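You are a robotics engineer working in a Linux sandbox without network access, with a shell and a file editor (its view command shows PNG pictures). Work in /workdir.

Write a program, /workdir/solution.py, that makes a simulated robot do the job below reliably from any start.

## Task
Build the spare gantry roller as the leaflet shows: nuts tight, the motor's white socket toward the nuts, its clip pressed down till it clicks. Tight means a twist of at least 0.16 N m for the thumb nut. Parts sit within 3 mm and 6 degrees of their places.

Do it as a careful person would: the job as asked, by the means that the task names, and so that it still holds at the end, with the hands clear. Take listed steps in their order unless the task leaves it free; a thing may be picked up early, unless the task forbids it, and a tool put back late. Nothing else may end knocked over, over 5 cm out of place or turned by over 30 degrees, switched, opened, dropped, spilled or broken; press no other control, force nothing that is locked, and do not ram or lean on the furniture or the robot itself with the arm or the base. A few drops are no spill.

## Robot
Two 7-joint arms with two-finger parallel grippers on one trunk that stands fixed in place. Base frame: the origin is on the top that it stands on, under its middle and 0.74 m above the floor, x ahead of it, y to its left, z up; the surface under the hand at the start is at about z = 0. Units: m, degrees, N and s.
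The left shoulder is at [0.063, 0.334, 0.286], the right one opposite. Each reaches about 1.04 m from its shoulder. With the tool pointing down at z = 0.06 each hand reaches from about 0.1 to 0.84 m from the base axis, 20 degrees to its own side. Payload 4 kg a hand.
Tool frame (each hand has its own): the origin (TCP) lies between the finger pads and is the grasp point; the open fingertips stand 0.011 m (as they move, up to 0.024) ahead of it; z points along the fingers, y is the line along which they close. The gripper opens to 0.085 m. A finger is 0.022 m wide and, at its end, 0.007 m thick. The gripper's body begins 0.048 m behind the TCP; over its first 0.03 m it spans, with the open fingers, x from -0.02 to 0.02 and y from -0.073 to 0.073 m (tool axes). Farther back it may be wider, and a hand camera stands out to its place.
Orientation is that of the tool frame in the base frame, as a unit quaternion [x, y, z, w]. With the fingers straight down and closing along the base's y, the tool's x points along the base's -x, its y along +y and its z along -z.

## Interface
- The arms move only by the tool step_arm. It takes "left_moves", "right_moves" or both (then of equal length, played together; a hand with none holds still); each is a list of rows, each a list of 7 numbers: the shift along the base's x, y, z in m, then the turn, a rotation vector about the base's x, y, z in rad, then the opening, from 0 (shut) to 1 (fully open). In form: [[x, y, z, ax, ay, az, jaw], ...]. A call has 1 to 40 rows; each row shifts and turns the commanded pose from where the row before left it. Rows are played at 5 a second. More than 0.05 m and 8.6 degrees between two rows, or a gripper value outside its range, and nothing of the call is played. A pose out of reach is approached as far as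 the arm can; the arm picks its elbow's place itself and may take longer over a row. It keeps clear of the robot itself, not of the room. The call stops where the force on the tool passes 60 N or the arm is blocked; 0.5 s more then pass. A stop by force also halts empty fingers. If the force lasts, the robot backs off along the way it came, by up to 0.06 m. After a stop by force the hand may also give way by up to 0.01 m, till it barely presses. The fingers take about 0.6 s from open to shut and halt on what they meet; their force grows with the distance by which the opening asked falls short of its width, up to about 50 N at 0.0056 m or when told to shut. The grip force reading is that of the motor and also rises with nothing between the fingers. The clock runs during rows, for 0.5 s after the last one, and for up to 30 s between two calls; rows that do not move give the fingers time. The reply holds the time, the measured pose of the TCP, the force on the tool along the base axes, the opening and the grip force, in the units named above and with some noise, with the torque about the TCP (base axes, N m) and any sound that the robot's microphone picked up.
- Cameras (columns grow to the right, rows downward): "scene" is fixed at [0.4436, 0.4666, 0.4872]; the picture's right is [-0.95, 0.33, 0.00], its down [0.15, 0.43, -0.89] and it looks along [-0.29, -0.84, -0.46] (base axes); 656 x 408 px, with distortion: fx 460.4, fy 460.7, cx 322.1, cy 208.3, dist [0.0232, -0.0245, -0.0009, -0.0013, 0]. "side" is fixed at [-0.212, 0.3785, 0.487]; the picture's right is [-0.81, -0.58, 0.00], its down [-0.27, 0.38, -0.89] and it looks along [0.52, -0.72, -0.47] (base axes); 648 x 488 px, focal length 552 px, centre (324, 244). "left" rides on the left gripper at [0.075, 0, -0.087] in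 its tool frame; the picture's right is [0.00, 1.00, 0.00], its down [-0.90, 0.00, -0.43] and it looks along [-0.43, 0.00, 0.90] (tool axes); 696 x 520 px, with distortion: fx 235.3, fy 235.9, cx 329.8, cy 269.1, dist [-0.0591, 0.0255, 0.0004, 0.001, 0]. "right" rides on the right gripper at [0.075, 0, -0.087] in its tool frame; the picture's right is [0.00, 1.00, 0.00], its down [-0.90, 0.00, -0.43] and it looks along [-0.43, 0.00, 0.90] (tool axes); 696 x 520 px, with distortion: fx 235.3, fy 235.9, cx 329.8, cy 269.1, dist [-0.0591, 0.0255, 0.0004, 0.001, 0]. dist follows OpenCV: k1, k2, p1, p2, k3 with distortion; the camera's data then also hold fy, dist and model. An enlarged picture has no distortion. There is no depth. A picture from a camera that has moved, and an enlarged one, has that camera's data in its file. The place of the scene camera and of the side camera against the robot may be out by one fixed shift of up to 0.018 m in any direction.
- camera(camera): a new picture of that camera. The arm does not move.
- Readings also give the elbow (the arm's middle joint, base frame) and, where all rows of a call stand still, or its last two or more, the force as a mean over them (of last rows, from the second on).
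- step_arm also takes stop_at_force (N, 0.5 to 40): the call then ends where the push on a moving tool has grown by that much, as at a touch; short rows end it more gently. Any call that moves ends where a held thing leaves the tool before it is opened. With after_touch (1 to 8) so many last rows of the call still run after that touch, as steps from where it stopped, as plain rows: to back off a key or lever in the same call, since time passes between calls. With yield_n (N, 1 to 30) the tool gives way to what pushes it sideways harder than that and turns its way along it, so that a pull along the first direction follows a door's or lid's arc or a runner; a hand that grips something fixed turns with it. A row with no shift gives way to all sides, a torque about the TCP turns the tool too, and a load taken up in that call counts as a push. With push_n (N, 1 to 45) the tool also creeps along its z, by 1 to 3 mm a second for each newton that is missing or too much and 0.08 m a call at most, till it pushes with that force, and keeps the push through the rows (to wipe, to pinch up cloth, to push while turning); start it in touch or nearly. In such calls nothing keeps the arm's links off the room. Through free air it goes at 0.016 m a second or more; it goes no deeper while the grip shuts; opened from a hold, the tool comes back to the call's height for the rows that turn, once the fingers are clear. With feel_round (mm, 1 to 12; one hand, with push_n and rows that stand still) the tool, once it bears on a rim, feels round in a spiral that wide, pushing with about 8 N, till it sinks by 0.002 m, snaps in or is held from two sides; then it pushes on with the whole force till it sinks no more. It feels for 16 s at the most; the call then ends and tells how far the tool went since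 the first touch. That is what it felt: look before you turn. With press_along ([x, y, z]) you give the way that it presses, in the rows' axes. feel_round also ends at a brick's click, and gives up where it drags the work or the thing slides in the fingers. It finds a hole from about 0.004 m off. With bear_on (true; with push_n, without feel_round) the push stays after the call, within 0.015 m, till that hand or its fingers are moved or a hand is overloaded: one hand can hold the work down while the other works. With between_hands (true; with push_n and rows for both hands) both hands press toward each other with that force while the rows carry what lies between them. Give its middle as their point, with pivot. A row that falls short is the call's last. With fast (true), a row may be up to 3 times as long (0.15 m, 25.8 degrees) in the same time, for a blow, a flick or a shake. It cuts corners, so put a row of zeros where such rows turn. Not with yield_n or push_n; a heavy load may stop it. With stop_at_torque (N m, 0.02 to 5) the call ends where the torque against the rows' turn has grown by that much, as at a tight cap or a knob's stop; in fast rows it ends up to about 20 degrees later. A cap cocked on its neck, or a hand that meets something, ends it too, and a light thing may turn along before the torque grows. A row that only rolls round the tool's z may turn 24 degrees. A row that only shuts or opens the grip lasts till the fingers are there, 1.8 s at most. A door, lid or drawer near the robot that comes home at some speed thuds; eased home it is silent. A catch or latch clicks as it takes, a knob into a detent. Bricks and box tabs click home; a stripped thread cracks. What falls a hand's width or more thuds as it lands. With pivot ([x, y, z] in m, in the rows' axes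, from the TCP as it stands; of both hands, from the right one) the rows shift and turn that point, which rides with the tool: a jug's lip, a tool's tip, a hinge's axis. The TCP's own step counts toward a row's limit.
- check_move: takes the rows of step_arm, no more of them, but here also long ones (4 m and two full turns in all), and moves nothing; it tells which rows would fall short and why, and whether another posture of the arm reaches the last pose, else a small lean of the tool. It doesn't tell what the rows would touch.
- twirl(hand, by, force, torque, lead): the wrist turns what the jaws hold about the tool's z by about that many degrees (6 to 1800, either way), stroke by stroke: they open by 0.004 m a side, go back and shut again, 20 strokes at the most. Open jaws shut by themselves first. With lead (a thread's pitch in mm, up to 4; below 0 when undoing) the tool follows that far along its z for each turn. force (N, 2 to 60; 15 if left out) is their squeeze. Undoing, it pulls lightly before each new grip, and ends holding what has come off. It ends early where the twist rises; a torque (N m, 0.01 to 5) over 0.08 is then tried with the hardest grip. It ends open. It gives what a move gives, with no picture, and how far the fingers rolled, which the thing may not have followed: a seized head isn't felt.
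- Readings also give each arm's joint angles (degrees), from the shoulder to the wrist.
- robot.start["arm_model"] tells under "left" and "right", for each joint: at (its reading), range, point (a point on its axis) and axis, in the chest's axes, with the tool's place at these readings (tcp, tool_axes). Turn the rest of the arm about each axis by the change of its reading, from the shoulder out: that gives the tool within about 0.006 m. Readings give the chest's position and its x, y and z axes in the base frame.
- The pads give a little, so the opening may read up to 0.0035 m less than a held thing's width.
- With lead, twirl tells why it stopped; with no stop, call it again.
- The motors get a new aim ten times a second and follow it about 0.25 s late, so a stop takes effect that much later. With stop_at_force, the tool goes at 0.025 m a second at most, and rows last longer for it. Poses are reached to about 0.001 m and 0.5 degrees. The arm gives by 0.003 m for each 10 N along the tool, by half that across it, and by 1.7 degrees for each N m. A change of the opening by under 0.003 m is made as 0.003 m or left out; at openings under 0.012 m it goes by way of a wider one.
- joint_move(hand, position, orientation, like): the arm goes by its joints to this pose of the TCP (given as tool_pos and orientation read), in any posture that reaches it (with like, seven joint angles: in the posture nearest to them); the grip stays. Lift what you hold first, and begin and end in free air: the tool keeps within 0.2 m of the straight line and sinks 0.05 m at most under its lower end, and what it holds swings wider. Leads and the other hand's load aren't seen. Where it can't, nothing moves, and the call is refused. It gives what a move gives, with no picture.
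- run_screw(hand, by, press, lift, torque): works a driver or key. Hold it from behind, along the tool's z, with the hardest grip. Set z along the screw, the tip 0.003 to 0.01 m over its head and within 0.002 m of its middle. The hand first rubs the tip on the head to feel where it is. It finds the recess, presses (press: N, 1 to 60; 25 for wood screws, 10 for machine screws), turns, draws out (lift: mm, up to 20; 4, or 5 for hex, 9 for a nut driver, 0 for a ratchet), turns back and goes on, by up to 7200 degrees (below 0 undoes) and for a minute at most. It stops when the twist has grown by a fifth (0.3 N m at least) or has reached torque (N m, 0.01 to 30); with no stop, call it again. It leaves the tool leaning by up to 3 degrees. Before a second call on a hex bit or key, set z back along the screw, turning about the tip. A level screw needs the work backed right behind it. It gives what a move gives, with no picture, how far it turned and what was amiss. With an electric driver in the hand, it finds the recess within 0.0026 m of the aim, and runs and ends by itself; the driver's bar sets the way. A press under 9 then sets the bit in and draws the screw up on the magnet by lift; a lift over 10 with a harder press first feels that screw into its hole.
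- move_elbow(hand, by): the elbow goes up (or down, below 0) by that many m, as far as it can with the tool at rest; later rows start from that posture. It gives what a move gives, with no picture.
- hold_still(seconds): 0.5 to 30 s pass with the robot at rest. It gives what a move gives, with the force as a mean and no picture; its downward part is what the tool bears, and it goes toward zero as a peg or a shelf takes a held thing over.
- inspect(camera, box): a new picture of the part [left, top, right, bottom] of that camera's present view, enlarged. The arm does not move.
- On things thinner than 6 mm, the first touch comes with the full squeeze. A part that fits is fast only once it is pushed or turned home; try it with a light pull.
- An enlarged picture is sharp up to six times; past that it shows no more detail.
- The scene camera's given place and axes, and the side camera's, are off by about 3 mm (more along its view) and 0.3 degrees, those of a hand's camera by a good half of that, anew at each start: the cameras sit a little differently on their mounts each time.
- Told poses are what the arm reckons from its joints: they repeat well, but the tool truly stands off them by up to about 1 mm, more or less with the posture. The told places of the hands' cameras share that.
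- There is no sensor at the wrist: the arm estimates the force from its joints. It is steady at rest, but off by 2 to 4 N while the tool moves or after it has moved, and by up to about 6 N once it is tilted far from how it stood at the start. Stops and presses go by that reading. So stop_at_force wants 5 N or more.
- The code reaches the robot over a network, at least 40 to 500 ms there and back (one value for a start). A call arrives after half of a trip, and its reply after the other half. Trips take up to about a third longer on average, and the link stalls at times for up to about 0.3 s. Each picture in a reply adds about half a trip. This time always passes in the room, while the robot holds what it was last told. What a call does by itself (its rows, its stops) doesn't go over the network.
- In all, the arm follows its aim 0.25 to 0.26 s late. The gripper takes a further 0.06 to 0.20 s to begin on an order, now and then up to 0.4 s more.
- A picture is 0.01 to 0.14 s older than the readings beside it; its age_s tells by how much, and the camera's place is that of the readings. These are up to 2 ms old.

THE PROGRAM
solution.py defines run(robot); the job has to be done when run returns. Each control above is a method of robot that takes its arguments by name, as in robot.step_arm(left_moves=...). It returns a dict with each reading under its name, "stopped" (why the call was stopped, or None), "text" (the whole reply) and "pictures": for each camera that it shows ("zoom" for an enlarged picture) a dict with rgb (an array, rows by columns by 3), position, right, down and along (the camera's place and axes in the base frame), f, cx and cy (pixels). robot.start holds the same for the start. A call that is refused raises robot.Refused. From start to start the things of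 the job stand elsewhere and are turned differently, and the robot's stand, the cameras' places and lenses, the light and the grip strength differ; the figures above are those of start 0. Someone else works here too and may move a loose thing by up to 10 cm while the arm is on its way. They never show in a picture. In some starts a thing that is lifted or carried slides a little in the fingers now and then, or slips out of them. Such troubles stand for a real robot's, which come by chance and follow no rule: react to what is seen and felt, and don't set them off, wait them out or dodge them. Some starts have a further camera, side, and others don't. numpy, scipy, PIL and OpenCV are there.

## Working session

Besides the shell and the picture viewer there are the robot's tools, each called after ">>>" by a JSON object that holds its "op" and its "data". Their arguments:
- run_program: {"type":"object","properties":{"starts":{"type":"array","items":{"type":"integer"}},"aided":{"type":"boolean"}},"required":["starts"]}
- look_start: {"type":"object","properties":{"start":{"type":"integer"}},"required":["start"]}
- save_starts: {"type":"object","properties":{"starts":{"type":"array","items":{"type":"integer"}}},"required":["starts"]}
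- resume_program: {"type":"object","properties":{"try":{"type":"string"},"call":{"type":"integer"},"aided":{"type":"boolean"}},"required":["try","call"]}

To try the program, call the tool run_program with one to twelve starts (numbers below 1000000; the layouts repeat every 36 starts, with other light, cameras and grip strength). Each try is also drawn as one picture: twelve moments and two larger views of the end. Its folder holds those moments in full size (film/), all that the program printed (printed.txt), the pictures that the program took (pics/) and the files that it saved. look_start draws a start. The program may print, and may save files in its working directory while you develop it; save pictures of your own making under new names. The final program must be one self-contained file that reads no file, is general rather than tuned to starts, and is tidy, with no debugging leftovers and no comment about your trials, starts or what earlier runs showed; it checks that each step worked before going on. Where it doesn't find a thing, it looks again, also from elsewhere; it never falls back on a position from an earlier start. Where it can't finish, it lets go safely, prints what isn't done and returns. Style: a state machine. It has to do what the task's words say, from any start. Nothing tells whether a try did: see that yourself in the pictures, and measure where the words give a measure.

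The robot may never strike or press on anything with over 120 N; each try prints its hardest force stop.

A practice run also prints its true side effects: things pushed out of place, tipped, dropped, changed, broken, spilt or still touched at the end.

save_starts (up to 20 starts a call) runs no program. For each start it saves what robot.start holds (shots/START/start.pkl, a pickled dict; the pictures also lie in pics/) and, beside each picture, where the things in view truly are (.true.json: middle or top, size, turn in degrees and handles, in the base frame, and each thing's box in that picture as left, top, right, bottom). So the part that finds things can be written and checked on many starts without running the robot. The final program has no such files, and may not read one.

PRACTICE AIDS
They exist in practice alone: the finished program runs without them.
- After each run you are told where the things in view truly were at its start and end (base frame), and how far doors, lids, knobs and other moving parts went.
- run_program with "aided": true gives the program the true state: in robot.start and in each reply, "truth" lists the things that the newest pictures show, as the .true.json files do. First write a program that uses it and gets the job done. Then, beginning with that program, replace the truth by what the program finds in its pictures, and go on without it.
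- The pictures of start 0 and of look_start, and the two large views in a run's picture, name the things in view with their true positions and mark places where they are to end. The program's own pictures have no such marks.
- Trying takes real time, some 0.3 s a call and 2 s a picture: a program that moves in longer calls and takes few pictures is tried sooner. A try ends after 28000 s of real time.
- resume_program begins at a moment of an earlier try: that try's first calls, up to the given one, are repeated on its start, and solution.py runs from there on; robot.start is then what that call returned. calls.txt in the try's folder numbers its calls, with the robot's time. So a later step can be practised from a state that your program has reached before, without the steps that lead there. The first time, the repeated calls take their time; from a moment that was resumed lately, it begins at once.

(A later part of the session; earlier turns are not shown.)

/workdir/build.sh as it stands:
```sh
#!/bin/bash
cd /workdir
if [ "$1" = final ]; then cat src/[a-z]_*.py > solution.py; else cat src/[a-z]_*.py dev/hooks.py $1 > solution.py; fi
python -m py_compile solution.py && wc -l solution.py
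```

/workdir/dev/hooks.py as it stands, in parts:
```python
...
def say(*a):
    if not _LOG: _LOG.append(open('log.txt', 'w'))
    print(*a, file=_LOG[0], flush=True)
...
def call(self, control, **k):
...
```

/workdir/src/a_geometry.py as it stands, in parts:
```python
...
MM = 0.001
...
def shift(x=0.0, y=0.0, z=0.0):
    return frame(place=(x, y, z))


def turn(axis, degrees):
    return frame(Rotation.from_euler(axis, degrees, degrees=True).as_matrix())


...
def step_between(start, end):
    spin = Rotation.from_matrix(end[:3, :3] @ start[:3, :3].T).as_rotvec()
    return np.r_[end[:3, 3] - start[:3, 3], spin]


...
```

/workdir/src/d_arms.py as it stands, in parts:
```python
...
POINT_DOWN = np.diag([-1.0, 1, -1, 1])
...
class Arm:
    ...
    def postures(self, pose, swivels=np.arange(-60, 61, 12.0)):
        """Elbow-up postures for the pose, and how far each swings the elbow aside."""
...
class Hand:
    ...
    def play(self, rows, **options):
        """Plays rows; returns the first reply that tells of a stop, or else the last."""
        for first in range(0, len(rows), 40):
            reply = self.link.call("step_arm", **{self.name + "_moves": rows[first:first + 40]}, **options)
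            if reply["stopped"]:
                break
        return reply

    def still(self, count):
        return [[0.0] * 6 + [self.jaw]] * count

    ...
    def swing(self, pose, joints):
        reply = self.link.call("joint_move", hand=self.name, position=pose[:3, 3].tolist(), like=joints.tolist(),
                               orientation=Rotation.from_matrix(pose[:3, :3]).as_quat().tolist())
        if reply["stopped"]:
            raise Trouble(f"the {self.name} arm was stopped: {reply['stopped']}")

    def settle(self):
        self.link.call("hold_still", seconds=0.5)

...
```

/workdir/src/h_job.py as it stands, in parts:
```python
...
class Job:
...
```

```bash
cd /workdir && cut -c1-260 runs/009_start15/log.txt | sed -n '60,330p'
```

```text
seen idler [362.6, 109.4, 5.9, -1.6, 0.3] [0.84 1.   1.  ]
== pick
#33 t83.5 cpu0.1 step_arm right  5rows d[  0.6  -0.1 -45.2] jaw30.0 -> [362.8 109.2  50.5] F[1.0, -1.8, 1.8] gap30.5 gf0 q[ 26  61 -57  86  55  64  69] | right joints allow a turn about the tool's z of: [330.0, -110.0]
#34 t85.8 cpu0.0 step_arm right {'stop_at_force': 8} 7rows d[ -0.2   0.1 -24.8] jaw30.0 -> [363.1 109.1  25.7] F[0.8, -0.5, 2.5] gap30.5 gf0 q[ 27  63 -56  86  57  62  68] | right joints allow a turn about the tool's z of: [330.0, -110.0]
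#35 t87.5 cpu0.0 step_arm right  3rows d[0. 0. 0.] jaw0.0 -> [363.2 109.1  26. ] F[0.8, -0.5, 2.8] gap16.7 gf34 q[ 27  63 -56  86  57  62  68] | right joints allow a turn about the tool's z of: [330.0, -110.0]
#36 t90.2 cpu0.0 step_arm right  9rows d[-0.6  0.2 69.7] jaw0.0 -> [362.6 109.6  95. ] F[0.4, -0.5, 1.3] gap16.7 gf34 q[ 26  58 -60  84  52  69  71] | right joints allow a turn about the tool's z of: [330.0, -110.0]
== bring
#37 t92.3 cpu0.3 joint_move right  -> [362.6 110.1 194.7] F[0.5, -0.3, 1.8] gap16.7 gf34 q[ 25  51 -64  76  45  80  77] off1
#38 t96.1 cpu0.0 joint_move right  -> [306.1 -16.9 209.6] F[-0.2, -0.6, 0.8] gap16.7 gf34 q[ 50  18  -2 104   1  58  67] off2
#39 t98.1 cpu0.0 joint_move right  -> [306.8 -16.2 109.3] F[0.9, 0.7, 1.7] gap16.7 gf34 q[ 50  28  -3 112   2  40  66] off3
== aim
#40 t99.5 cpu0.0 hold_still 
#41 t99.5 cpu0.0 inspect right
#42 t99.5 cpu0.1 inspect right
rough [-0.7466 -0.6611  0.0619  0.2718 -0.0498  0.2235] 0.74 held [-0.7484 -0.6581  0.0624  0.1404  0.0457  0.1323] 0.72 jig [ 0.0578  0.0505 -0.0368 -0.0096  0.0083  0.0124] 0.78 0.79
== insert
#43 t102.8 cpu0.0 step_arm right  6rows d[  0.7  -0.2 -30.2] jaw0.0 -> [307.4 -17.2  78.9] F[0.7, 0.0, 1.6] gap16.7 gf34 q[ 50  31  -3 114   3  35  66] | right joints allow a turn about the tool's z of: [310.0, -170.0]
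entry err [-0.1128 -0.7784 -0.5993  0.1557 -0.1151  0.1987]
#44 t106.7 cpu0.0 step_arm right {'stop_at_force': 6} 20rows d[  0.1   0.8 -31.3] jaw0.0 -> [307.2 -16.3  56.6] F[1.0, -0.6, 3.2] gap16.7 gf34 q[ 49  34  -3 114   3  32  65] | right joints allow a turn about the tool's z of: [310.0, -170.0] / stopped in row 15
#45 t108.1 cpu0.0 hold_still 
seat err [-0.3128  0.1216  0.9719  0.0301  0.3538 -0.3139] entry 0.019871231005212854 [ 0.94 -0.56  2.94]
== release
#46 t110.0 cpu0.0 step_arm right  3rows d[0. 0. 0.] jaw30.0 -> [307.2 -16.3  56.6] F[1.0, -0.5, 2.8] gap30.0 gf0 q[ 49  34  -3 114   3  32  65] | right joints allow a turn about the tool's z of: [310.0, -170.0]
#47 t112.1 cpu0.0 step_arm right  6rows d[ 0.   0.  52.8] jaw30.0 -> [307.1 -16.3 109.9] F[1.2, 0.4, 0.7] gap30.0 gf0 q[ 48  28  -4 111   3  41  66] | right joints allow a turn about the tool's z of: [310.0, -170.0]
#48 t112.1 cpu0.0 inspect right
seated [26.3, 14.0, 37.1, -60.1, 1.2] 0.87 0.85
== choose
plan idler [109.8, 250.9, 5.9, 1.0, 0.0] right pitch -15 cost 18.7 pick 4.6 place 4.7 [ 50.  56. -63.  95.  66.  53. 137.] [ -0.  33. -58. 128.  51.  28. 160.]
== approach
#49 t115.1 cpu1.0 joint_move right  -> [307.1 -16.3 150. ] F[-0.4, 0.1, 0.5] gap30.0 gf0 q[ 48  24  -5 109   2  48  66] off0
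#50 t119.9 cpu0.0 joint_move right  -> [110.2 229.4  95.2] F[0.2, -0.7, 0.8] gap30.0 gf0 q[ 50  55 -62  96  65  52 137] off1
#51 t121.2 cpu0.0 hold_still 
#52 t121.2 cpu0.0 inspect right
seen idler [110.2, 251.3, 6.0, 0.8, 0.3] [0.79 1.   1.  ]
== pick
#53 t123.8 cpu0.0 step_arm right  5rows d[  0.2  12.6 -43.9] jaw30.0 -> [110.1 241.7  51. ] F[-0.2, -0.1, 1.5] gap30.0 gf0 q[ 52  60 -58  94  69  48 136] | right joints allow a turn about the tool's z of: [40.0, -40.0]
#54 t126.1 cpu0.0 step_arm right {'stop_at_force': 8} 7rows d[  0.1   6.5 -23.2] jaw30.0 -> [110.4 249.1  28.4] F[-0.3, -0.2, 2.0] gap30.0 gf0 q[ 54  62 -56  94  71  47 134] | right joints allow a turn about the tool's z of: [30.0, -40.0]
#55 t128.0 cpu0.0 step_arm right  3rows d[0. 0. 0.] jaw0.0 -> [110.5 249.   28.4] F[-0.1, -0.3, 1.8] gap16.7 gf33 q[ 54  62 -55  94  71  47 134] | right joints allow a turn about the tool's z of: [30.0, -40.0]
#56 t130.7 cpu0.0 step_arm right  9rows d[  0.1 -18.8  67. ] jaw0.0 -> [110.5 230.   95.4] F[-0.1, -0.1, 1.9] gap16.7 gf34 q[ 50  55 -61  95  65  51 138] | right joints allow a turn about the tool's z of: [130.0, -40.0]
== bring
#57 t133.3 cpu0.5 joint_move right  -> [320.  134.8 220.8] F[-1.0, 0.4, 0.2] gap16.7 gf34 q[ 26  32 -59 104  58  47 147] off0
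#58 t135.6 cpu0.0 joint_move right  -> [305.3 -48.5 111.7] F[0.1, -0.2, 1.4] gap16.7 gf34 q[ -1  34 -59 128  52  28 159] off1
== aim
#59 t136.9 cpu0.0 hold_still 
#60 t136.9 cpu0.0 inspect right
#61 t136.9 cpu0.1 inspect right
rough [ 0.9152  3.3767 -2.8139  2.395  -0.9463  0.0173] 0.71 held [-0.0438 -0.1415  0.1129  0.28   -0.1493  0.0176] 0.72 jig [ 0.0599  0.6319 -0.4016 -0.0541  0.0477  0.0332] 0.71 0.81
== insert
#62 t140.2 cpu0.0 step_arm right  5rows d[  0.9   2.2 -29.6] jaw0.0 -> [306.6 -45.6  81.8] F[-1.5, -0.5, 1.6] gap16.7 gf34 q[  6  36 -50 129  60  23 152] | right joints allow a turn about the tool's z of: [360.0, -40.0]
entry err [ 0.2389  0.3308 -0.3267  0.1161 -0.1961  0.1932]
#63 t143.9 cpu0.0 step_arm right {'stop_at_force': 6} 20rows d[ -0.2  -0.3 -31.9] jaw0.0 -> [306.3 -45.5  58.9] F[-0.4, -0.3, 2.8] gap16.7 gf34 q[ 11  37 -43 130  67  19 146] | right joints allow a turn about the tool's z of: [360.0, -40.0] / stopped in row 14
#64 t145.4 cpu0.0 hold_still 
seat err [ 0.0389  0.4308  1.0146 -0.1541  0.2253 -0.2493] entry 0.02024132287777141 [-0.44 -0.17  2.64]
== release
#65 t147.1 cpu0.0 step_arm right  3rows d[0. 0. 0.] jaw30.0 -> [306.4 -45.5  58.8] F[-0.4, -0.1, 2.4] gap30.0 gf0 q[ 11  37 -43 130  67  19 146] | right joints allow a turn about the tool's z of: [360.0, -40.0]
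#66 t149.4 cpu0.0 step_arm right  7rows d[ 0.   0.  52.6] jaw30.0 -> [306.3 -45.6 111.6] F[-1.1, -1.3, 0.2] gap30.0 gf0 q[  0  34 -60 127  52  30 159] | right joints allow a turn about the tool's z of: [360.0, -40.0]
#67 t149.4 cpu0.0 inspect right
seated [26.0, -13.1, 37.1, 74.8, 0.6] 0.78 0.86
== choose
plan spacer [390.8, -124.3, 5.0, 0.1, 0.0] right pitch 0 cost 15.4 pick 0.2 place 12.0 [ 32.  28.  -0. 115.   0.  37. 148.] [ 57.  28.  -0. 111.   0.  41. 138.]
== approach
#68 t153.7 cpu2.2 joint_move right  -> [305.8 -44.8 151.5] F[-0.6, 0.6, 0.9] gap30.0 gf0 q[ -7  32 -69 124  44  37 165] off1
#69 t157.8 cpu0.0 joint_move right  -> [ 390.9 -124.2   95.9] F[-0.5, -0.6, 1.3] gap30.0 gf0 q[ 30  29  -2 114   2  38 147] off2
#70 t159.2 cpu0.0 hold_still 
#71 t159.2 cpu0.0 inspect right
seen spacer [390.8, -124.1, 5.0, 0.9, 0.1] [0.81 1.   1.  ]
== pick
#72 t161.8 cpu0.0 step_arm right  5rows d[  0.1   0.1 -45.6] jaw30.0 -> [ 391.  -124.6   50. ] F[-0.6, 0.4, 2.9] gap30.0 gf0 q[ 31  34  -1 117   2  29 146] | right joints allow a turn about the tool's z of: [360.0, -90.0]
#73 t164.1 cpu0.0 step_arm right {'stop_at_force': 8} 7rows d[ -0.2   0.5 -24.1] jaw30.0 -> [ 391.1 -123.8   25.8] F[0.3, -0.5, 2.3] gap30.0 gf0 q[ 30  38  -2 118   2  25 146] | right joints allow a turn about the tool's z of: [360.0, -90.0]
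#74 t165.7 cpu0.0 step_arm right  3rows d[0. 0. 0.] jaw0.0 -> [ 391.2 -123.6   26.3] F[0.0, -0.2, 1.9] gap15.1 gf33 q[ 30  38  -2 117   2  25 147] | right joints allow a turn about the tool's z of: [360.0, -90.0]
#75 t168.4 cpu0.0 step_arm right  9rows d[-0.4 -0.5 69.6] jaw0.0 -> [ 390.5 -123.5   95.8] F[0.4, -0.8, 1.2] gap15.1 gf34 q[ 31  28  -1 114   1  37 147] | right joints allow a turn about the tool's z of: [360.0, -90.0]
== bring
#76 t170.7 cpu0.0 joint_move right  -> [280.   11.5 109.6] F[0.1, -1.1, 1.7] gap14.9 gf34 q[ 57  28  -1 111   1  41 137] off1
== aim
#77 t172.1 cpu0.0 hold_still 
#78 t172.1 cpu0.0 inspect right
#79 t172.1 cpu0.1 inspect right
rough [0.1684 0.5603 1.1284 0.492  0.1649 0.0635] 0.39 held [ 0.5196  0.6494  0.6023  0.2074 -0.0886  0.0276] 0.38 jig [-0.0062  0.2877 -0.2956 -0.0506  0.0186  0.0017] 0.6 0.83
== insert
#80 t175.1 cpu0.0 step_arm right  4rows d[ -0.2   0.5 -14.6] jaw0.0 -> [279.7  11.9  94.9] F[0.0, -0.7, 1.0] gap14.9 gf34 q[ 56  30  -1 111   0  39 138] | right joints allow a turn about the tool's z of: [360.0, -100.0]
entry err [-0.2946  0.418   0.1433  0.0928  0.391   0.2571]
#81 t180.1 cpu0.0 step_arm right {'stop_at_force': 6} 26rows d[  0.3  -0.4 -63.1] jaw0.0 -> [280.6  11.4  40.1] F[-0.4, -0.3, 2.1] gap14.9 gf34 q[ 56  37  -1 114   2  29 136] | right joints allow a turn about the tool's z of: [360.0, -100.0] / stopped in row 2
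#82 t181.6 cpu0.0 hold_still 
seat err [ 0.7054  0.018   0.3157 -0.0621 -0.2056 -0.0847] entry 0.05097237153325453 [-0.21 -0.23  1.85]
== release
#83 t183.5 cpu0.0 step_arm right  3rows d[0. 0. 0.] jaw28.0 -> [280.7  11.5  40.1] F[-0.1, -0.2, 1.7] gap28.1 gf0 q[ 56  37  -1 114   2  29 136] | right joints allow a turn about the tool's z of: [360.0, -100.0]
#84 t185.9 cpu0.0 step_arm right  8rows d[ 0.   0.  69.3] jaw28.0 -> [280.   11.2 109.6] F[0.5, -1.6, 0.7] gap28.1 gf0 q[ 55  28  -3 111   2  41 135] | right joints allow a turn about the tool's z of: [360.0, -100.0]
#85 t185.9 cpu0.0 inspect right
seated [-0.6, 41.8, 21.9, 15.0, 0.4] 0.86 0.78
== choose
plan spacer [277.2, 284.2, 4.9, 0.3, 0.0] right pitch 0 cost 17.1 pick 0.3 place 12.0 [ 70.  58.  -0.  52.   0.  70. 140.] [ 49.  22.  -0. 123.   0.  35. 146.]
== approach
#86 t196.5 cpu8.0 joint_move right  -> [280.7  11.2 209.9] F[0.6, -0.9, 0.4] gap28.1 gf0 q[ 53  19  -5 102   2  58 136] off2
#87 t200.2 cpu0.0 joint_move right  -> [276.9 284.1 195.8] F[-0.5, -1.0, 1.6] gap28.1 gf0 q[ 69  54  -4  42   3  84 139] off4
#88 t202.0 cpu0.0 joint_move right  -> [277.2 283.9  94.9] F[-0.7, -1.5, 1.3] gap28.1 gf0 q[ 71  58   1  52  -1  70 141] off1
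#89 t203.4 cpu0.0 hold_still 
#90 t203.4 cpu0.0 inspect right
seen spacer [277.3, 283.9, 5.0, 0.4, 0.1] [0.81 1.   1.  ]
== pick
#91 t206.0 cpu0.1 step_arm right  5rows d[  0.1  -0.  -45.1] jaw28.0 -> [277.7 284.4  50.4] F[-0.3, 0.2, 1.2] gap28.1 gf0 q[ 71  61   1  54   0  65 140] | right joints allow a turn about the tool's z of: [340.0, -50.0]
#92 t208.3 cpu0.0 step_arm right {'stop_at_force': 8} 7rows d[ -0.4  -0.5 -24.6] jaw28.0 -> [276.8 283.8  25.5] F[0.2, -0.3, 2.1] gap28.1 gf0 q[ 71  62   0  55   0  62 140] | right joints allow a turn about the tool's z of: [340.0, -50.0]
#93 t210.2 cpu0.0 step_arm right  3rows d[0. 0. 0.] jaw0.0 -> [277.  283.8  26.2] F[0.7, 0.4, 2.6] gap15.7 gf34 q[ 70  62   0  56   0  62 140] | right joints allow a turn about the tool's z of: [340.0, -50.0]
#94 t212.9 cpu0.0 step_arm right  9rows d[ 0.3  0.1 69.6] jaw0.0 -> [277.  283.8  95.3] F[-0.1, -1.0, 0.3] gap15.7 gf33 q[ 71  58   1  52  -1  70 140] | right joints allow a turn about the tool's z of: [340.0, -40.0]
== bring
#95 t215.2 cpu0.6 joint_move right  -> [277.3 284.1 195.8] F[1.4, -1.5, 2.3] gap15.7 gf34 q[ 71  54   0  42   0  85 140] off1
#96 t219.0 cpu0.0 joint_move right  -> [279.9 -73.2 289.6] F[1.3, 0.1, 1.7] gap15.7 gf34 q[ 49   6  -1 104   0  70 145] off1
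#97 t221.9 cpu0.0 joint_move right  -> [279.6 -73.1 108.9] F[-0.2, -0.7, 2.0] gap15.7 gf34 q[ 47  22  -3 123   2  35 144] off3
== aim
#98 t223.3 cpu0.0 hold_still 
#99 t223.3 cpu0.0 inspect right
#100 t223.3 cpu0.1 inspect right
rough [-0.115   0.0368 -0.5981 -0.3125  0.6894 -0.0766] 0.42 held [-0.3362 -0.0165 -0.2408 -0.1901  0.4477 -0.0028] 0.41 jig [-0.1519  0.2248 -0.4589  0.0936  0.008  -0.0262] 0.67 0.77
== insert
#101 t226.3 cpu0.0 step_arm right  4rows d[ -0.    0.4 -13.8] jaw0.0 -> [280.6 -72.   95.7] F[-0.1, -0.8, 1.7] gap15.7 gf34 q[ 47  24  -3 124   3  32 143] | right joints allow a turn about the tool's z of: [360.0, -100.0]
entry err [ 0.8199  0.5235  0.3202 -0.0756  0.0773  0.1244]
#102 t231.1 cpu0.0 step_arm right {'stop_at_force': 6} 26rows d[ -0.8  -0.5 -63.5] jaw0.0 -> [279.5 -72.6  42.3] F[0.3, -0.9, 2.3] gap15.7 gf34 q[ 49  32  -1 127   3  21 143] | right joints allow a turn about the tool's z of: [360.0, -100.0] / stopped in row 1
#103 t232.6 cpu0.0 hold_still 
seat err [-0.2801  0.0235  2.0704 -0.0756  0.0773  0.1244] entry 0.05115014878003444 [ 0.25 -0.76  2.06]
== release
#104 t234.4 cpu0.0 step_arm right  3rows d[0. 0. 0.] jaw28.0 -> [279.5 -72.5  42.2] F[0.3, -0.7, 1.9] gap27.5 gf0 q[ 49  32  -1 127   3  21 143] | right joints allow a turn about the tool's z of: [360.0, -100.0]
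#105 t236.9 cpu0.0 step_arm right  8rows d[ 0.   0.  67.2] jaw28.0 -> [279.4 -72.8 109.2] F[0.1, -1.7, 0.3] gap27.5 gf0 q[ 47  22  -3 123   3  35 143] | right joints allow a turn about the tool's z of: [360.0, -100.0]
#106 t236.9 cpu0.0 inspect right
seated [-0.7, -42.2, 22.3, 15.1, 0.6] 0.83 0.78
== choose
plan spacer [188.8, 63.7, 4.9, 0.9, 0.0] right pitch 0 cost 17.2 pick 1.9 place 12.0 [ 72.  31.  -0. 110.   0.  40.  64.] [ 60.  22.  -0. 122.   0.  36.  60.]
== approach
#107 t249.3 cpu6.6 joint_move right  -> [189.1  63.8 135.6] F[0.6, -0.8, 2.3] gap27.5 gf0 q[ 71  26  -1 107   1  46  63] off1
#108 t250.8 cpu0.0 joint_move right  -> [188.5  63.8  95. ] F[-0.9, -1.0, 1.0] gap27.5 gf0 q[ 71  31  -2 110   2  39  63] off1
#109 t252.2 cpu0.0 hold_still 
#110 t252.2 cpu0.0 inspect right
seen spacer [189.1, 63.7, 5.1, 1.5, 0.1] [0.82 1.   1.  ]
== pick
#111 t254.7 cpu0.1 step_arm right  5rows d[  0.6  -0.  -45. ] jaw28.0 -> [189.6  63.8  50.4] F[0.9, -0.9, 2.2] gap27.5 gf0 q[ 70  36  -2 112   2  32  63] | right joints allow a turn about the tool's z of: [210.0, -170.0]
#112 t257.0 cpu0.0 step_arm right {'stop_at_force': 8} 7rows d[ -0.5  -0.1 -24.5] jaw28.0 -> [188.4  63.8  25.8] F[0.2, 0.2, 2.4] gap27.5 gf0 q[ 71  39  -2 113   2  28  62] | right joints allow a turn about the tool's z of: [210.0, -170.0]
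#113 t258.9 cpu0.0 step_arm right  3rows d[0. 0. 0.] jaw0.0 -> [188.4  64.   26. ] F[0.1, 0.2, 2.6] gap15.9 gf34 q[ 71  39  -2 113   2  28  62] | right joints allow a turn about the tool's z of: [210.0, -170.0]
#114 t261.6 cpu0.0 step_arm right  9rows d[ 0.7 -0.3 69.9] jaw0.0 -> [189.7  62.9  96.5] F[-0.5, -0.9, 1.0] gap15.9 gf34 q[ 69  30  -3 110   2  39  62] | right joints allow a turn about the tool's z of: [240.0, -170.0]
== bring
#115 t263.2 cpu0.0 joint_move right  -> [229.  -31.  109.3] F[0.6, -0.4, 1.8] gap15.9 gf34 q[ 60  23   0 122   0  36  60] off0
== aim
#116 t264.6 cpu0.0 hold_still 
#117 t264.6 cpu0.0 inspect right
#118 t264.6 cpu0.1 inspect right
rough [-0.6931 -1.1272 -0.7834  0.919   0.2247  0.1225] 0.4 held [-0.8297 -0.8373 -0.2871  0.5244  0.219   0.0358] 0.39 jig [-0.2339 -0.1246  0.2029  0.0322 -0.0047 -0.0115] 0.69 0.69
== insert
#119 t267.6 cpu0.0 step_arm right  4rows d[ -0.1   1.  -13.5] jaw0.0 -> [228.7 -30.1  95.9] F[0.2, -0.7, 2.5] gap15.9 gf34 q[ 62  24   1 123   1  33  58] | right joints allow a turn about the tool's z of: [280.0, -190.0]
entry err [ 0.0173 -0.6062  0.2894  0.1976 -0.1332 -0.2939]
#120 t272.7 cpu0.0 step_arm right {'stop_at_force': 6} 26rows d[ -0.    0.6 -62.7] jaw0.0 -> [228.7 -28.8  42. ] F[0.9, -1.3, 2.1] gap15.9 gf34 q[ 61  32   0 125   2  23  58] | right joints allow a turn about the tool's z of: [270.0, -180.0] / stopped in row 2
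#121 t274.2 cpu0.0 hold_still 
seat err [ 0.0173  0.6938  0.8135  0.1962 -0.1307  0.1183] entry 0.05042408456335461 [ 0.88 -1.26  1.71]
== release
#122 t276.1 cpu0.0 step_arm right  3rows d[0. 0. 0.] jaw28.0 -> [228.6 -28.8  42. ] F[0.9, -1.3, 1.4] gap28.1 gf0 q[ 61  32   0 125   2  23  58] | right joints allow a turn about the tool's z of: [270.0, -180.0]
#123 t278.6 cpu0.0 step_arm right  8rows d[ 0.   0.  67.4] jaw28.0 -> [228.3 -29.1 110. ] F[0.5, -0.2, 0.8] gap28.1 gf0 q[ 60  23  -1 122   2  36  58] | right joints allow a turn about the tool's z of: [290.0, -190.0]
#124 t278.6 cpu0.0 inspect right
seated [-52.2, 1.1, 22.1, -59.8, 0.5] 0.85 0.79
== choose
plan wheel [385.1, 284.1, 6.9, -0.8, 0.1] right pitch 0 cost 7.5 pick 0.1 place 1.4 [62. 66. -0. 34.  0. 80. 57.] [ 57.  28.  -0. 111.   0.  41.  48.]
== approach
#125 t282.3 cpu1.2 step_arm right  3rows d[0. 0. 0.] jaw45.8 -> [228.3 -29.2 109.8] F[0.6, -0.2, 0.9] gap45.9 gf0 q[ 60  23  -1 122   2  36  58] | right joints allow a turn about the tool's z of: [290.0, -190.0]
#126 t286.1 cpu0.7 joint_move right  -> [253.1 261.3 188.3] F[-0.1, 0.5, -0.3] gap45.9 gf0 q[71 38 -2 76  3 52 58] off1
#127 t289.8 cpu0.0 joint_move right  -> [385.2 284.4 195.1] F[-0.5, -0.1, 0.6] gap45.9 gf0 q[62 66  0 16  0 98 57] off0
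#128 t291.8 cpu0.0 joint_move right  -> [385.3 283.7  95.2] F[-0.8, 0.2, 2.3] gap45.9 gf0 q[62 66 -1 34  1 80 57] off1
#129 t293.2 cpu0.0 hold_still 
#130 t293.2 cpu0.0 inspect right
seen wheel [385.1, 284.0, 7.0, 0.2, 0.3] [0.69 1.   1.  ]
== pick
#131 t295.7 cpu0.0 step_arm right  5rows d[ -0.2   0.2 -45.8] jaw45.8 -> [384.4 284.2  48.6] F[0.0, -1.3, 1.7] gap45.9 gf0 q[62 68 -1 37  1 74 57] | right joints allow a turn about the tool's z of: [250.0, -130.0]
#132 t298.0 cpu0.0 step_arm right {'stop_at_force': 8} 7rows d[  0.7  -0.3 -23.9] jaw45.8 -> [385.3 283.8  24.7] F[0.9, 0.2, 2.4] gap45.9 gf0 q[62 70 -1 38  1 72 57] | right joints allow a turn about the tool's z of: [250.0, -130.0]
#133 t299.9 cpu0.0 step_arm right  3rows d[0. 0. 0.] jaw0.0 -> [385.3 283.9  24.8] F[1.0, 0.2, 2.2] gap33.2 gf33 q[62 70 -1 38  1 72 57] | right joints allow a turn about the tool's z of: [250.0, -130.0]
#134 t302.6 cpu0.0 step_arm right  9rows d[-0.2  0.  69.9] jaw0.0 -> [385.8 284.1  94.9] F[0.4, -0.6, 1.8] gap33.2 gf34 q[62 66 -1 33  1 81 56] | right joints allow a turn about the tool's z of: [240.0, -130.0]
== bring
#135 t305.3 cpu0.7 joint_move right  -> [386.5 283.7 193.9] F[1.3, 0.3, 0.9] gap33.2 gf34 q[62 66 -1 15  1 99 57] off0
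#136 t308.7 cpu0.0 joint_move right  -> [368.1 235.6 198. ] F[-0.4, 0.8, 2.0] gap33.2 gf33 q[60 42  0 66 -4 60 60] off0
#137 t311.7 cpu0.0 joint_move right  -> [280.   10.8 108.4] F[1.7, 0.0, 1.6] gap33.2 gf33 q[ 58  28   1 111  -1  41  49] off1
== aim
#138 t313.1 cpu0.0 hold_still 
#139 t313.1 cpu0.0 inspect right
#140 t313.1 cpu0.1 inspect right
rough [-0.8871 -0.3079 -0.257  -2.1332 -0.3108  0.1912] 0.7 held [-0.8844 -0.2377 -0.1737 -0.2541 -0.0108  0.1371] 0.68 jig [-0.3507  0.0384 -0.0447 -0.0506 -0.0331 -0.0406] 0.59 0.67
== insert
#141 t316.1 cpu0.0 step_arm right  4rows d[  0.9   0.3 -13.8] jaw0.0 -> [281.2  11.4  94.4] F[0.7, -1.7, 1.7] gap33.2 gf33 q[ 58  30   1 112  -1  38  49] | right joints allow a turn about the tool's z of: [280.0, -190.0]
entry err [ 0.2463  0.0341 -0.1356 -0.1472 -0.2323 -0.0131]
#142 t320.8 cpu0.0 step_arm right {'stop_at_force': 6} 24rows d[ -0.2  -0.  -52.6] jaw0.0 -> [280.9  12.1  50.8] F[-0.7, -0.9, 2.8] gap33.2 gf33 q[ 58  35   1 114  -1  31  48] | right joints allow a turn about the tool's z of: [290.0, -190.0] / stopped in row 
#143 t322.3 cpu0.0 hold_still 
seat err [-0.0537  0.7341  0.9973 -0.1472 -0.2323 -0.0131] entry 0.04073289976129245 [-0.59 -0.75  2.71]
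== release
#144 t324.0 cpu0.0 step_arm right  3rows d[0. 0. 0.] jaw45.8 -> [280.9  12.1  50.7] F[-0.5, -0.8, 2.1] gap46.4 gf0 q[ 58  35   1 114  -1  31  48] | right joints allow a turn about the tool's z of: [290.0, -190.0]
#145 t326.3 cpu0.0 step_arm right  7rows d[ 0.   0.  57.6] jaw45.8 -> [280.6  11.6 108.1] F[1.3, 0.1, 0.7] gap46.4 gf0 q[ 57  28   0 111   0  41  48] | right joints allow a turn about the tool's z of: [280.0, -190.0]
#146 t326.3 cpu0.0 inspect right
seated [-0.2, 43.2, 34.4, -75.0, 1.1] 0.72 0.86
== choose
plan wheel [288.0, 125.8, 6.9, 0.1, 0.1] right pitch 0 cost 9.5 pick 2.5 place 1.9 [ 29.  63. -72.  89.  62.  75. 116.] [ 26.  26. -30. 122.  21.  37. 154.]
== approach
#147 t329.4 cpu1.0 joint_move right  -> [280.8  10.9 148.3] F[-0.1, -0.7, 0.8] gap46.4 gf0 q[ 56  24   0 108   0  48  48] off0
#148 t334.1 cpu0.0 joint_move right  -> [287.9 126.1 134.4] F[1.7, -1.0, 0.7] gap46.4 gf0 q[ 29  59 -73  86  57  78 119] off2
#149 t335.4 cpu0.0 joint_move right  -> [288.1 125.8  95. ] F[1.2, -0.2, 2.5] gap46.4 gf0 q[ 29  62 -70  89  60  73 117] off3
#150 t336.7 cpu0.0 hold_still 
#151 t336.7 cpu0.0 inspect right
seen wheel [288.1, 126.0, 6.9, -0.0, 0.2] [0.66 1.   1.  ]
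== pick
#152 t339.3 cpu0.0 step_arm right  5rows d[  0.1   0.1 -45.7] jaw45.8 -> [288.4 126.1  49. ] F[-0.5, -1.0, 2.0] gap46.4 gf0 q[ 30  66 -67  91  64  69 115] | right joints allow a turn about the tool's z of: [360.0, -60.0]
#153 t341.6 cpu0.0 step_arm right {'stop_at_force': 8} 7rows d[ -0.3  -0.1 -24.3] jaw45.8 -> [287.7 125.5  24.7] F[0.8, -0.4, 2.7] gap46.4 gf0 q[ 30  67 -65  92  66  67 113] | right joints allow a turn about the tool's z of: [360.0, -60.0]
#154 t343.5 cpu0.0 step_arm right  3rows d[0. 0. 0.] jaw0.0 -> [287.7 125.5  24.8] F[0.6, -0.3, 2.9] gap33.5 gf33 q[ 31  67 -65  92  66  67 113] | right joints allow a turn about the tool's z of: [360.0, -60.0]
#155 t346.2 cpu0.0 step_arm right  9rows d[ 0.4  0.5 69.9] jaw0.0 -> [288.4 126.5  94.7] F[1.3, -0.7, 0.7] gap33.5 gf34 q[ 29  62 -70  89  60  73 117] | right joints allow a turn about the tool's z of: [360.0, -60.0]
== bring
#156 t349.5 cpu0.1 joint_move right  -> [280.3 -72.8 148.5] F[0.2, -0.3, 1.1] gap33.5 gf33 q[ 21  21 -36 119  18  45 157] off2
#157 t351.0 cpu0.0 joint_move right  -> [280.  -72.7 108. ] F[0.6, -0.2, 1.5] gap33.5 gf34 q[ 25  26 -33 122  23  38 152] off2
== aim
#158 t352.4 cpu0.0 hold_still 
#159 t352.4 cpu0.0 inspect right
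#160 t352.4 cpu0.1 inspect right
rough [ 0.319   0.4493 -0.6717  1.7301 -1.6323  0.9307] 0.71 held [ 0.1669  0.2587 -0.4189  0.8582 -0.8516  0.0301] 0.69 jig [ 0.1467  0.2009 -0.0538 -0.0502  0.108  -0.015 ] 0.71 0.67
== insert
#161 t355.4 cpu0.0 step_arm right  4rows d[  0.2  -0.3 -13.6] jaw0.0 -> [279.8 -72.8  94.3] F[0.8, -1.1, 1.9] gap33.5 gf33 q[ 26  28 -32 122  24  37 151] | right joints allow a turn about the tool's z of: [360.0, -70.0]
entry err [-0.4151  0.1582 -0.5266  0.2091  0.2199 -0.1963]
#162 t357.5 cpu0.0 step_arm right {'stop_at_force': 6} 24rows d[  0.4  -0.2 -52.1] jaw0.0 -> [281.4 -73.3  90.2] F[0.2, -0.5, 2.8] gap33.5 gf34 q[ 26  29 -31 122  25  36 150] | right joints allow a turn about the tool's z of: [360.0, -70.0] / stopped in row 6 
#163 t358.9 cpu0.0 hold_still 
seat err [ 1.2849 -0.3418 40.0388 -0.2146  0.045  -0.1927] entry 0.04066536082627897 [ 0.2  -0.54  2.59]
== release
#164 t360.6 cpu0.0 step_arm right  3rows d[0. 0. 0.] jaw45.8 -> [281.5 -73.3  90.2] F[0.3, -0.6, 2.3] gap45.6 gf0 q[ 26  29 -31 122  25  36 150] | right joints allow a turn about the tool's z of: [360.0, -70.0]
#165 t362.5 cpu0.0 step_arm right  5rows d[ 0.   0.  18.1] jaw45.8 -> [280.8 -72.6 108. ] F[2.3, -0.8, 1.7] gap45.6 gf0 q[ 25  27 -33 121  23  40 152] | right joints allow a turn about the tool's z of: [360.0, -70.0]
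#166 t362.5 cpu0.0 inspect right
seated [1.5, -42.1, 71.8, 44.7, 0.4] 0.07 1.0
== choose
plan wheel [101.3, 18.3, 6.9, -1.2, 0.0] right pitch 30 cost 17.4 pick 3.8 place 1.5 [ 62.  34.   3. 115. -35.  53. 147.] [ 36.  27.   4. 125. -47.  45. 142.]
== approach
#167 t366.7 cpu2.1 joint_move right  -> [281.4 -72.  148.9] F[0.7, -0.5, 1.6] gap45.6 gf0 q[ 21  22 -37 118  19  47 156] off0
#168 t370.4 cpu0.0 joint_move right  -> [106.9  18.6  96.9] F[0.8, -1.3, -0.1] gap45.6 gf0 q[ 59  34  -1 114 -33  52 144] off4
#169 t371.8 cpu0.0 hold_still 
#170 t371.8 cpu0.0 inspect right
seen wheel [100.6, 18.4, 6.9, -2.1, 0.0] [0.68 0.99 1.  ]
== pick
#171 t374.4 cpu0.1 step_arm right  5rows d[ -0.2  -0.1 -45.4] jaw45.8 -> [107.4  18.4  51.8] F[-0.1, -1.6, 1.3] gap45.6 gf0 q[ 57  40  -3 116 -35  45 148] | right joints allow a turn about the tool's z of: [360.0, -130.0]
#172 t376.7 cpu0.0 step_arm right {'stop_at_force': 8} 7rows d[ -0.6  -0.1 -24.7] jaw45.8 -> [106.3  17.7  27.3] F[0.0, -0.9, 2.0] gap45.6 gf0 q[ 57  44  -4 116 -37  42 151] | right joints allow a turn about the tool's z of: [360.0, -120.0]
#173 t378.6 cpu0.0 step_arm right  3rows d[0. 0. 0.] jaw0.0 -> [106.4  17.8  27.4] F[0.1, -0.8, 2.0] gap32.7 gf34 q[ 57  44  -4 116 -37  42 151] | right joints allow a turn about the tool's z of: [360.0, -120.0]
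#174 t381.2 cpu0.0 step_arm right  9rows d[ 0.4  0.5 69.7] jaw0.0 -> [107.3  18.3  96.9] F[-0.2, -1.4, 0.5] gap32.7 gf34 q[ 59  34  -1 115 -33  52 145] | right joints allow a turn about the tool's z of: [350.0, -140.0]
== bring
#175 t383.2 cpu0.0 joint_move right  -> [196.3 -12.9 107.7] F[-1.4, -0.1, -0.1] gap0.0 gf22 q[ 43  30   2 122 -43  47 143] off6 | stopped (right hand): the held thing left the tool; the commanded pose is now the measured one STOP:stopped (right hand): the held
TROUBLE in bring : the right arm was stopped: stopped (right hand): the held thing left the tool; the commanded pose is now the measured one
Traceback (most recent call last):
  File "solution.py", line 1713, in run
    try: _run(robot)
         ~~~~^^^^^^^
  File "solution.py", line 1641, in run
    state = state()
  File "solution.py", line 1697, in g
    try: return f(self, *a, **k)
                ~^^^^^^^^^^^^^^^
  File "solution.py", line 1589, in bring
    self.planner.travel(hand, plan.place, plan.part, inverse(self.in_hand))
    ~~~~~~~~~~~~~~~~~~~^^^^^^^^^^^^^^^^^^^^^^^^^^^^^^^^^^^^^^^^^^^^^^^^^^^^
  File "solution.py", line 1099, in travel
    self.follow(hand, route, reach.hover)
    ~~~~~~~~~~~^^^^^^^^^^^^^^^^^^^^^^^^^^
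  File "solution.py", line 1059, in follow
    hand.swing(hand.arm.tool_pose(route[-1]) if last_pose is None else last_pose, route[-1])
    ~~~~~~~~~~^^^^^^^^^^^^^^^^^^^^^^^^^^^^^^^^^^^^^^^^^^^^^^^^^^^^^^^^^^^^^^^^^^^^^^^^^^^^^^
  File "solution.py", line 874, in swing
    raise Trouble(f"the {self.name} arm was stopped: {reply['stopped']}")
<run_path>.Trouble: the right arm was stopped: stopped (right hand): the held thing left the tool; the commanded pose is now the measured one
```

View /workdir/runs/009_start15/film.png

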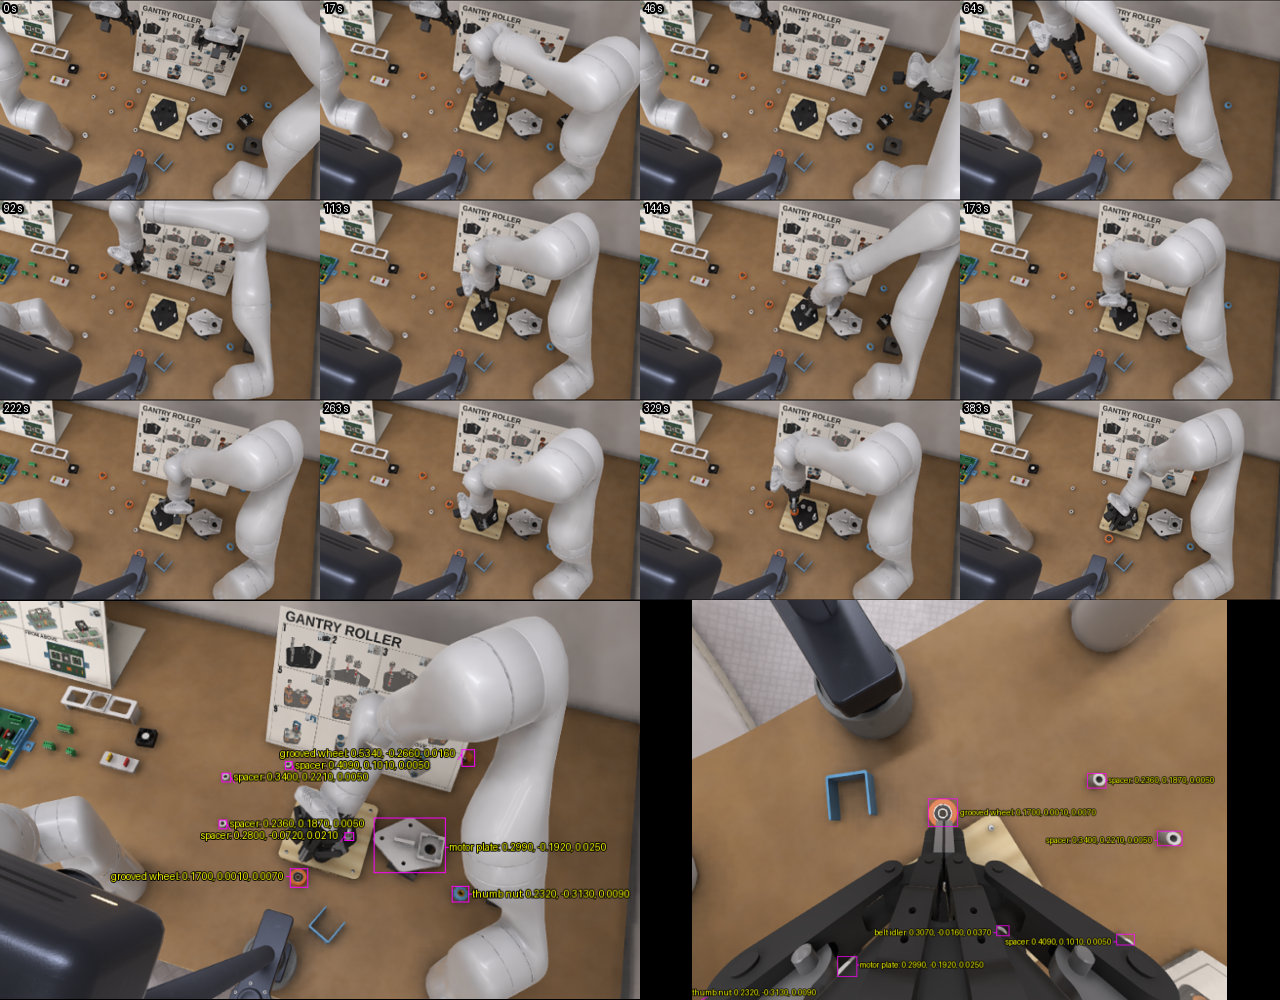

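```bash
cd /workdir && grep -n "stopped in" runs/009_start15/log.txt | head -2 | cut -d'|' -f2-
cat > dev/x1.py <<'E'

def _run(robot):
    j = Job(robot); h = j.hands[1]
    def go(p, yaw=0):
        pose = shift(*p) @ turn('z', yaw) @ POINT_DOWN
        q, sw = h.arm.postures(pose); q = q[np.argmin(sw + 0.01 * abs(q - h.joints).max(1))]
        h.swing(pose, q); return pose
    def err(tag): say('   E', tag, (step_between(C[0], h.pose) * [1e3,1e3,1e3,57.3,57.3,57.3]).round(2))
    def step(d, n=1, still=2, **k):
        h.play([[*(np.array(d) * MM / n), 0, 0, 0, h.jaw]] * n + h.still(still), **k); C[0] = shift(*np.array(d) * MM) @ C[0]; err(str(d) + str(k))
    go((0.3, -0.3, 0.3))
    for p, yaw in (((0.28, -0.07, 0.2), 0), ((0.23, -0.03, 0.2), 90)):
        C = [go(p, yaw)]; err('swing')
        h.settle(); err('settle')
        step((0, 0, -15), 3)
        h.settle(); err('settle')
        for _ in range(5): step((0, 0, -2))
        for _ in range(4): step((0.3, 0, 0))
        for _ in range(4): step((-0.3, 0, 0))
        for _ in range(3): step((0, 0.3, 0))
        for _ in range(3): step((0, -0.3, 0))
        for _ in range(3): step((0, 0, -4), 2, stop_at_force=6)
        for _ in range(3): step((0, 0, -4), 2, 0)
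        h.settle(); err('settle')
        j.link.call('hold_still', seconds=3); err('long')
E
./build.sh dev/x1.py
```

```text
 right joints allow a turn about the tool's z of: [310.0, -170.0] / stopped in row 15 (right hand): the force on the tool changed by as much as was asked; the commanded pose now lies on the row's line, as far along as the tool got STOP:stopped in row 15 (right hand): the force on the tool changed by as much as was asked; the commanded pose now lies on the row's line, as far along as the tool got
 right joints allow a turn about the tool's z of: [360.0, -40.0] / stopped in row 14 (right hand): the force on the tool changed by as much as was asked; the commanded pose now lies on the row's line, as far along as the tool got STOP:stopped in row 14 (right hand): the force on the tool changed by as much as was asked; the commanded pose now lies on the row's line, as far along as the tool got
1744 solution.py
```

>>> {"op": "run_program", "data": {"starts": [15]}}

```text
start 15: the program ran to its end; ended at 116 s after 63 calls; force stops 0; side effects: none; picture: runs/010_start15/film.png
truly, at the start (base frame, m): spacer middle [0.278, 0.284, 0.005], turned -25.0 degrees; spacer middle [0.236, 0.187, 0.005], turned 17.0 degrees; grooved wheel middle [0.288, 0.126, 0.007], turned 128.0 degrees; spacer middle [0.34, 0.221, 0.005], turned 128.0 degrees; spacer middle [0.391, -0.124, 0.005], turned -153.0 degrees; grooved wheel middle [0.102, 0.019, 0.007], turned 11.0 degrees; spacer middle [0.409, 0.101, 0.005], turned 84.0 degrees; spacer middle [0.189, 0.064, 0.005], turned -3.0 degrees; grooved wheel middle [0.385, 0.285, 0.007], turned 160.0 degrees; belt idler middle [0.11, 0.251, 0.006], turned 77.0 degrees; belt idler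 middle [0.363, 0.11, 0.006], turned 1.0 degrees; motor plate middle [0.299, -0.19, 0.025], turned -178.0 degrees; stepper motor middle [0.337, -0.344, 0.038], turned 51.0 degrees; thumb nut middle [0.232, -0.313, 0.009], turned -133.0 degrees; thumb nut middle [0.453, -0.43, 0.009], turned -84.0 degrees; thumb nut middle [0.501, -0.319, 0.009], turned 21.0 degrees
truly, at the end (base frame, m): spacer middle [0.278, 0.284, 0.005], turned -25.0 degrees; spacer middle [0.236, 0.187, 0.005], turned 17.0 degrees; grooved wheel middle [0.288, 0.126, 0.007], turned 128.0 degrees; spacer middle [0.34, 0.221, 0.005], turned 128.0 degrees; spacer middle [0.391, -0.124, 0.005], turned -153.0 degrees; grooved wheel middle [0.102, 0.019, 0.007], turned 11.0 degrees; spacer middle [0.409, 0.101, 0.005], turned 84.0 degrees; spacer middle [0.189, 0.064, 0.005], turned -3.0 degrees; grooved wheel middle [0.385, 0.285, 0.007], turned 160.0 degrees; belt idler middle [0.11, 0.251, 0.006], turned 77.0 degrees; belt idler middle [0.363, 0.11, 0.006], turned 1.0 degrees; motor plate middle [0.299, -0.19, 0.025], turned -178.0 degrees; stepper motor middle [0.337, -0.344, 0.038], turned 51.0 degrees; thumb nut middle [0.232, -0.313, 0.009], turned -133.0 degrees; thumb nut middle [0.453, -0.43, 0.009], turned -84.0 degrees; thumb nut middle [0.501, -0.319, 0.009], turned 21.0 degrees
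```

```bash
cd /workdir && grep "   E" runs/010_start15/log.txt; grep -m1 -A3 "#6 " runs/010_start15/log.txt | cut -c1-200
```

```text
   E swing [-0.1   0.6  -0.5  -0.11 -0.23  0.11]
   E settle [ 0.3   0.3  -0.1   0.   -0.23  0.11]
   E (0, 0, -15){} [-0.1  -0.3  -0.1  -0.11 -0.23  0.11]
   E settle [-0.1  -0.2   0.    0.   -0.23  0.11]
   E (0, 0, -2){} [ 0.   -0.2  -0.2  -0.11 -0.23  0.11]
   E (0, 0, -2){} [ 0.1   0.   -0.1   0.   -0.23  0.11]
   E (0, 0, -2){} [-0.1   0.    0.   -0.11 -0.23  0.11]
   E (0, 0, -2){} [-0.1  -0.1   0.1   0.   -0.23  0.11]
   E (0, 0, -2){} [-0.1  -0.2   0.    0.   -0.23  0.11]
   E (0.3, 0, 0){} [-0.3  -0.2   0.1   0.   -0.23  0.11]
   E (0.3, 0, 0){} [-0.6  -0.2   0.1   0.   -0.23  0.11]
   E (0.3, 0, 0){} [ 0.2   0.6  -0.3   0.   -0.23  0.11]
   E (0.3, 0, 0){} [-0.1   0.6  -0.2   0.   -0.23  0.11]
   E (-0.3, 0, 0){} [ 0.2   0.6  -0.3   0.   -0.23  0.11]
   E (-0.3, 0, 0){} [ 0.5   0.6  -0.3   0.   -0.23  0.11]
   E (-0.3, 0, 0){} [-0.2   0.2   0.    0.   -0.23  0.11]
   E (-0.3, 0, 0){} [ 0.1   0.2  -0.1   0.   -0.23  0.11]
   E (0, 0.3, 0){} [ 0.1  -0.1  -0.1   0.   -0.23  0.11]
   E (0, 0.3, 0){} [ 0.1  -0.4  -0.1   0.   -0.23  0.11]
   E (0, 0.3, 0){} [-0.2   0.2   0.1   0.   -0.23  0.11]
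   E (0, -0.3, 0){} [-0.2   0.5   0.2   0.   -0.23  0.11]
   E (0, -0.3, 0){} [ 0.1  -0.3  -0.1   0.   -0.23  0.11]
   E (0, -0.3, 0){} [ 0.1   0.   -0.2   0.   -0.23  0.11]
   E (0, 0, -4){'stop_at_force': 6} [ 0.   -0.2  -0.2  -0.11 -0.23  0.11]
   E (0, 0, -4){'stop_at_force': 6} [ 0.   -0.2   0.2   0.   -0.23  0.11]
   E (0, 0, -4){'stop_at_force': 6} [-0.1  -0.3   0.2  -0.11 -0.23  0.11]
   E (0, 0, -4){} [ 0.2   0.    0.3  -0.11 -0.23  0.11]
   E (0, 0, -4){} [ 0.2  -0.2   0.3  -0.11 -0.23  0.11]
   E (0, 0, -4){} [-0.1   0.    0.   -0.11 -0.23  0.11]
   E settle [-0.1   0.1   0.1   0.   -0.23  0.11]
   E long [-0.1   0.1   0.1   0.   -0.23  0.11]
   E swing [-0.4  -0.1  -0.4   0.24 -0.08  0.32]
   E settle [-0.3  -0.1  -0.3   0.24 -0.08  0.32]
   E (0, 0, -15){} [ 0.    0.2   0.    0.24 -0.08  0.32]
   E settle [ 0.    0.3   0.1   0.24 -0.08  0.32]
   E (0, 0, -2){} [-0.2   0.3  -0.1   0.24 -0.08  0.32]
   E (0, 0, -2){} [-0.3   0.1  -0.2   0.24 -0.08  0.32]
   E (0, 0, -2){} [-0.1   0.1  -0.1   0.24 -0.08  0.32]
   E (0, 0, -2){} [-0.1   0.1   0.    0.24 -0.08  0.32]
   E (0, 0, -2){} [-0.1   0.3   0.    0.24 -0.08  0.32]
   E (0.3, 0, 0){} [-0.4   0.3   0.    0.24 -0.08  0.32]
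   E (0.3, 0, 0){} [-0.7   0.3   0.    0.24 -0.08  0.32]
   E (0.3, 0, 0){} [ 0.    0.6  -0.2   0.24 -0.08  0.32]
   E (0.3, 0, 0){} [ 0.1  -0.5  -0.2   0.24 -0.08  0.32]
   E (-0.3, 0, 0){} [ 0.4  -0.5  -0.3   0.24 -0.08  0.32]
   E (-0.3, 0, 0){} [ 0.7  -0.5  -0.3   0.24 -0.08  0.32]
   E (-0.3, 0, 0){} [-0.5   0.1  -0.1   0.24 -0.08  0.32]
   E (-0.3, 0, 0){} [-0.2   0.1  -0.1   0.24 -0.08  0.32]
   E (0, 0.3, 0){} [-0.2  -0.2  -0.1   0.24 -0.08  0.32]
   E (0, 0.3, 0){} [-0.2  -0.5  -0.1   0.24 -0.08  0.32]
   E (0, 0.3, 0){} [-0.2  -0.8  -0.1   0.24 -0.08  0.32]
   E (0, -0.3, 0){} [-0.2  -0.5  -0.1   0.24 -0.08  0.32]
   E (0, -0.3, 0){} [-0.2  -0.2  -0.1   0.24 -0.08  0.32]
   E (0, -0.3, 0){} [-0.2   0.1  -0.1   0.24 -0.08  0.32]
   E (0, 0, -4){'stop_at_force': 6} [ 0.1   0.2   0.    0.24 -0.08  0.32]
   E (0, 0, -4){'stop_at_force': 6} [ 0.1   0.    0.2   0.24 -0.08  0.32]
   E (0, 0, -4){'stop_at_force': 6} [ 0.1   0.1   0.4   0.24 -0.08  0.32]
   E (0, 0, -4){} [ 0.    0.    0.    0.16 -0.    0.32]
   E (0, 0, -4){} [ 0.1  -0.1   0.3   0.24 -0.08  0.32]
   E (0, 0, -4){} [ 0.    0.1   0.    0.16 -0.    0.32]
   E settle [ 0.    0.2   0.2   0.24 -0.08  0.32]
   E long [ 0.    0.2   0.2   0.24 -0.08  0.32]
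#6 t12.1 cpu0.0 step_arm right  3rows d[ 0.  0. -2.] jaw85.3 -> [280.  -70.2 182.8] F[0.0, 0.4, 1.8] gap85.3 gf0 q[ 50  14   0 116   0  50 130] | right joints allow a turn about the tool's z of: [360.
   E (0, 0, -2){} [ 0.   -0.2  -0.2  -0.11 -0.23  0.11]
#7 t13.6 cpu0.0 step_arm right  3rows d[ 0.  0. -2.] jaw85.3 -> [280.1 -70.  180.9] F[0.5, 0.3, 1.9] gap85.3 gf0 q[ 50  14   0 117   0  50 130] | right joints allow a turn about the tool's z of: [360.
   E (0, 0, -2){} [ 0.1   0.   -0.1   0.   -0.23  0.11]
```

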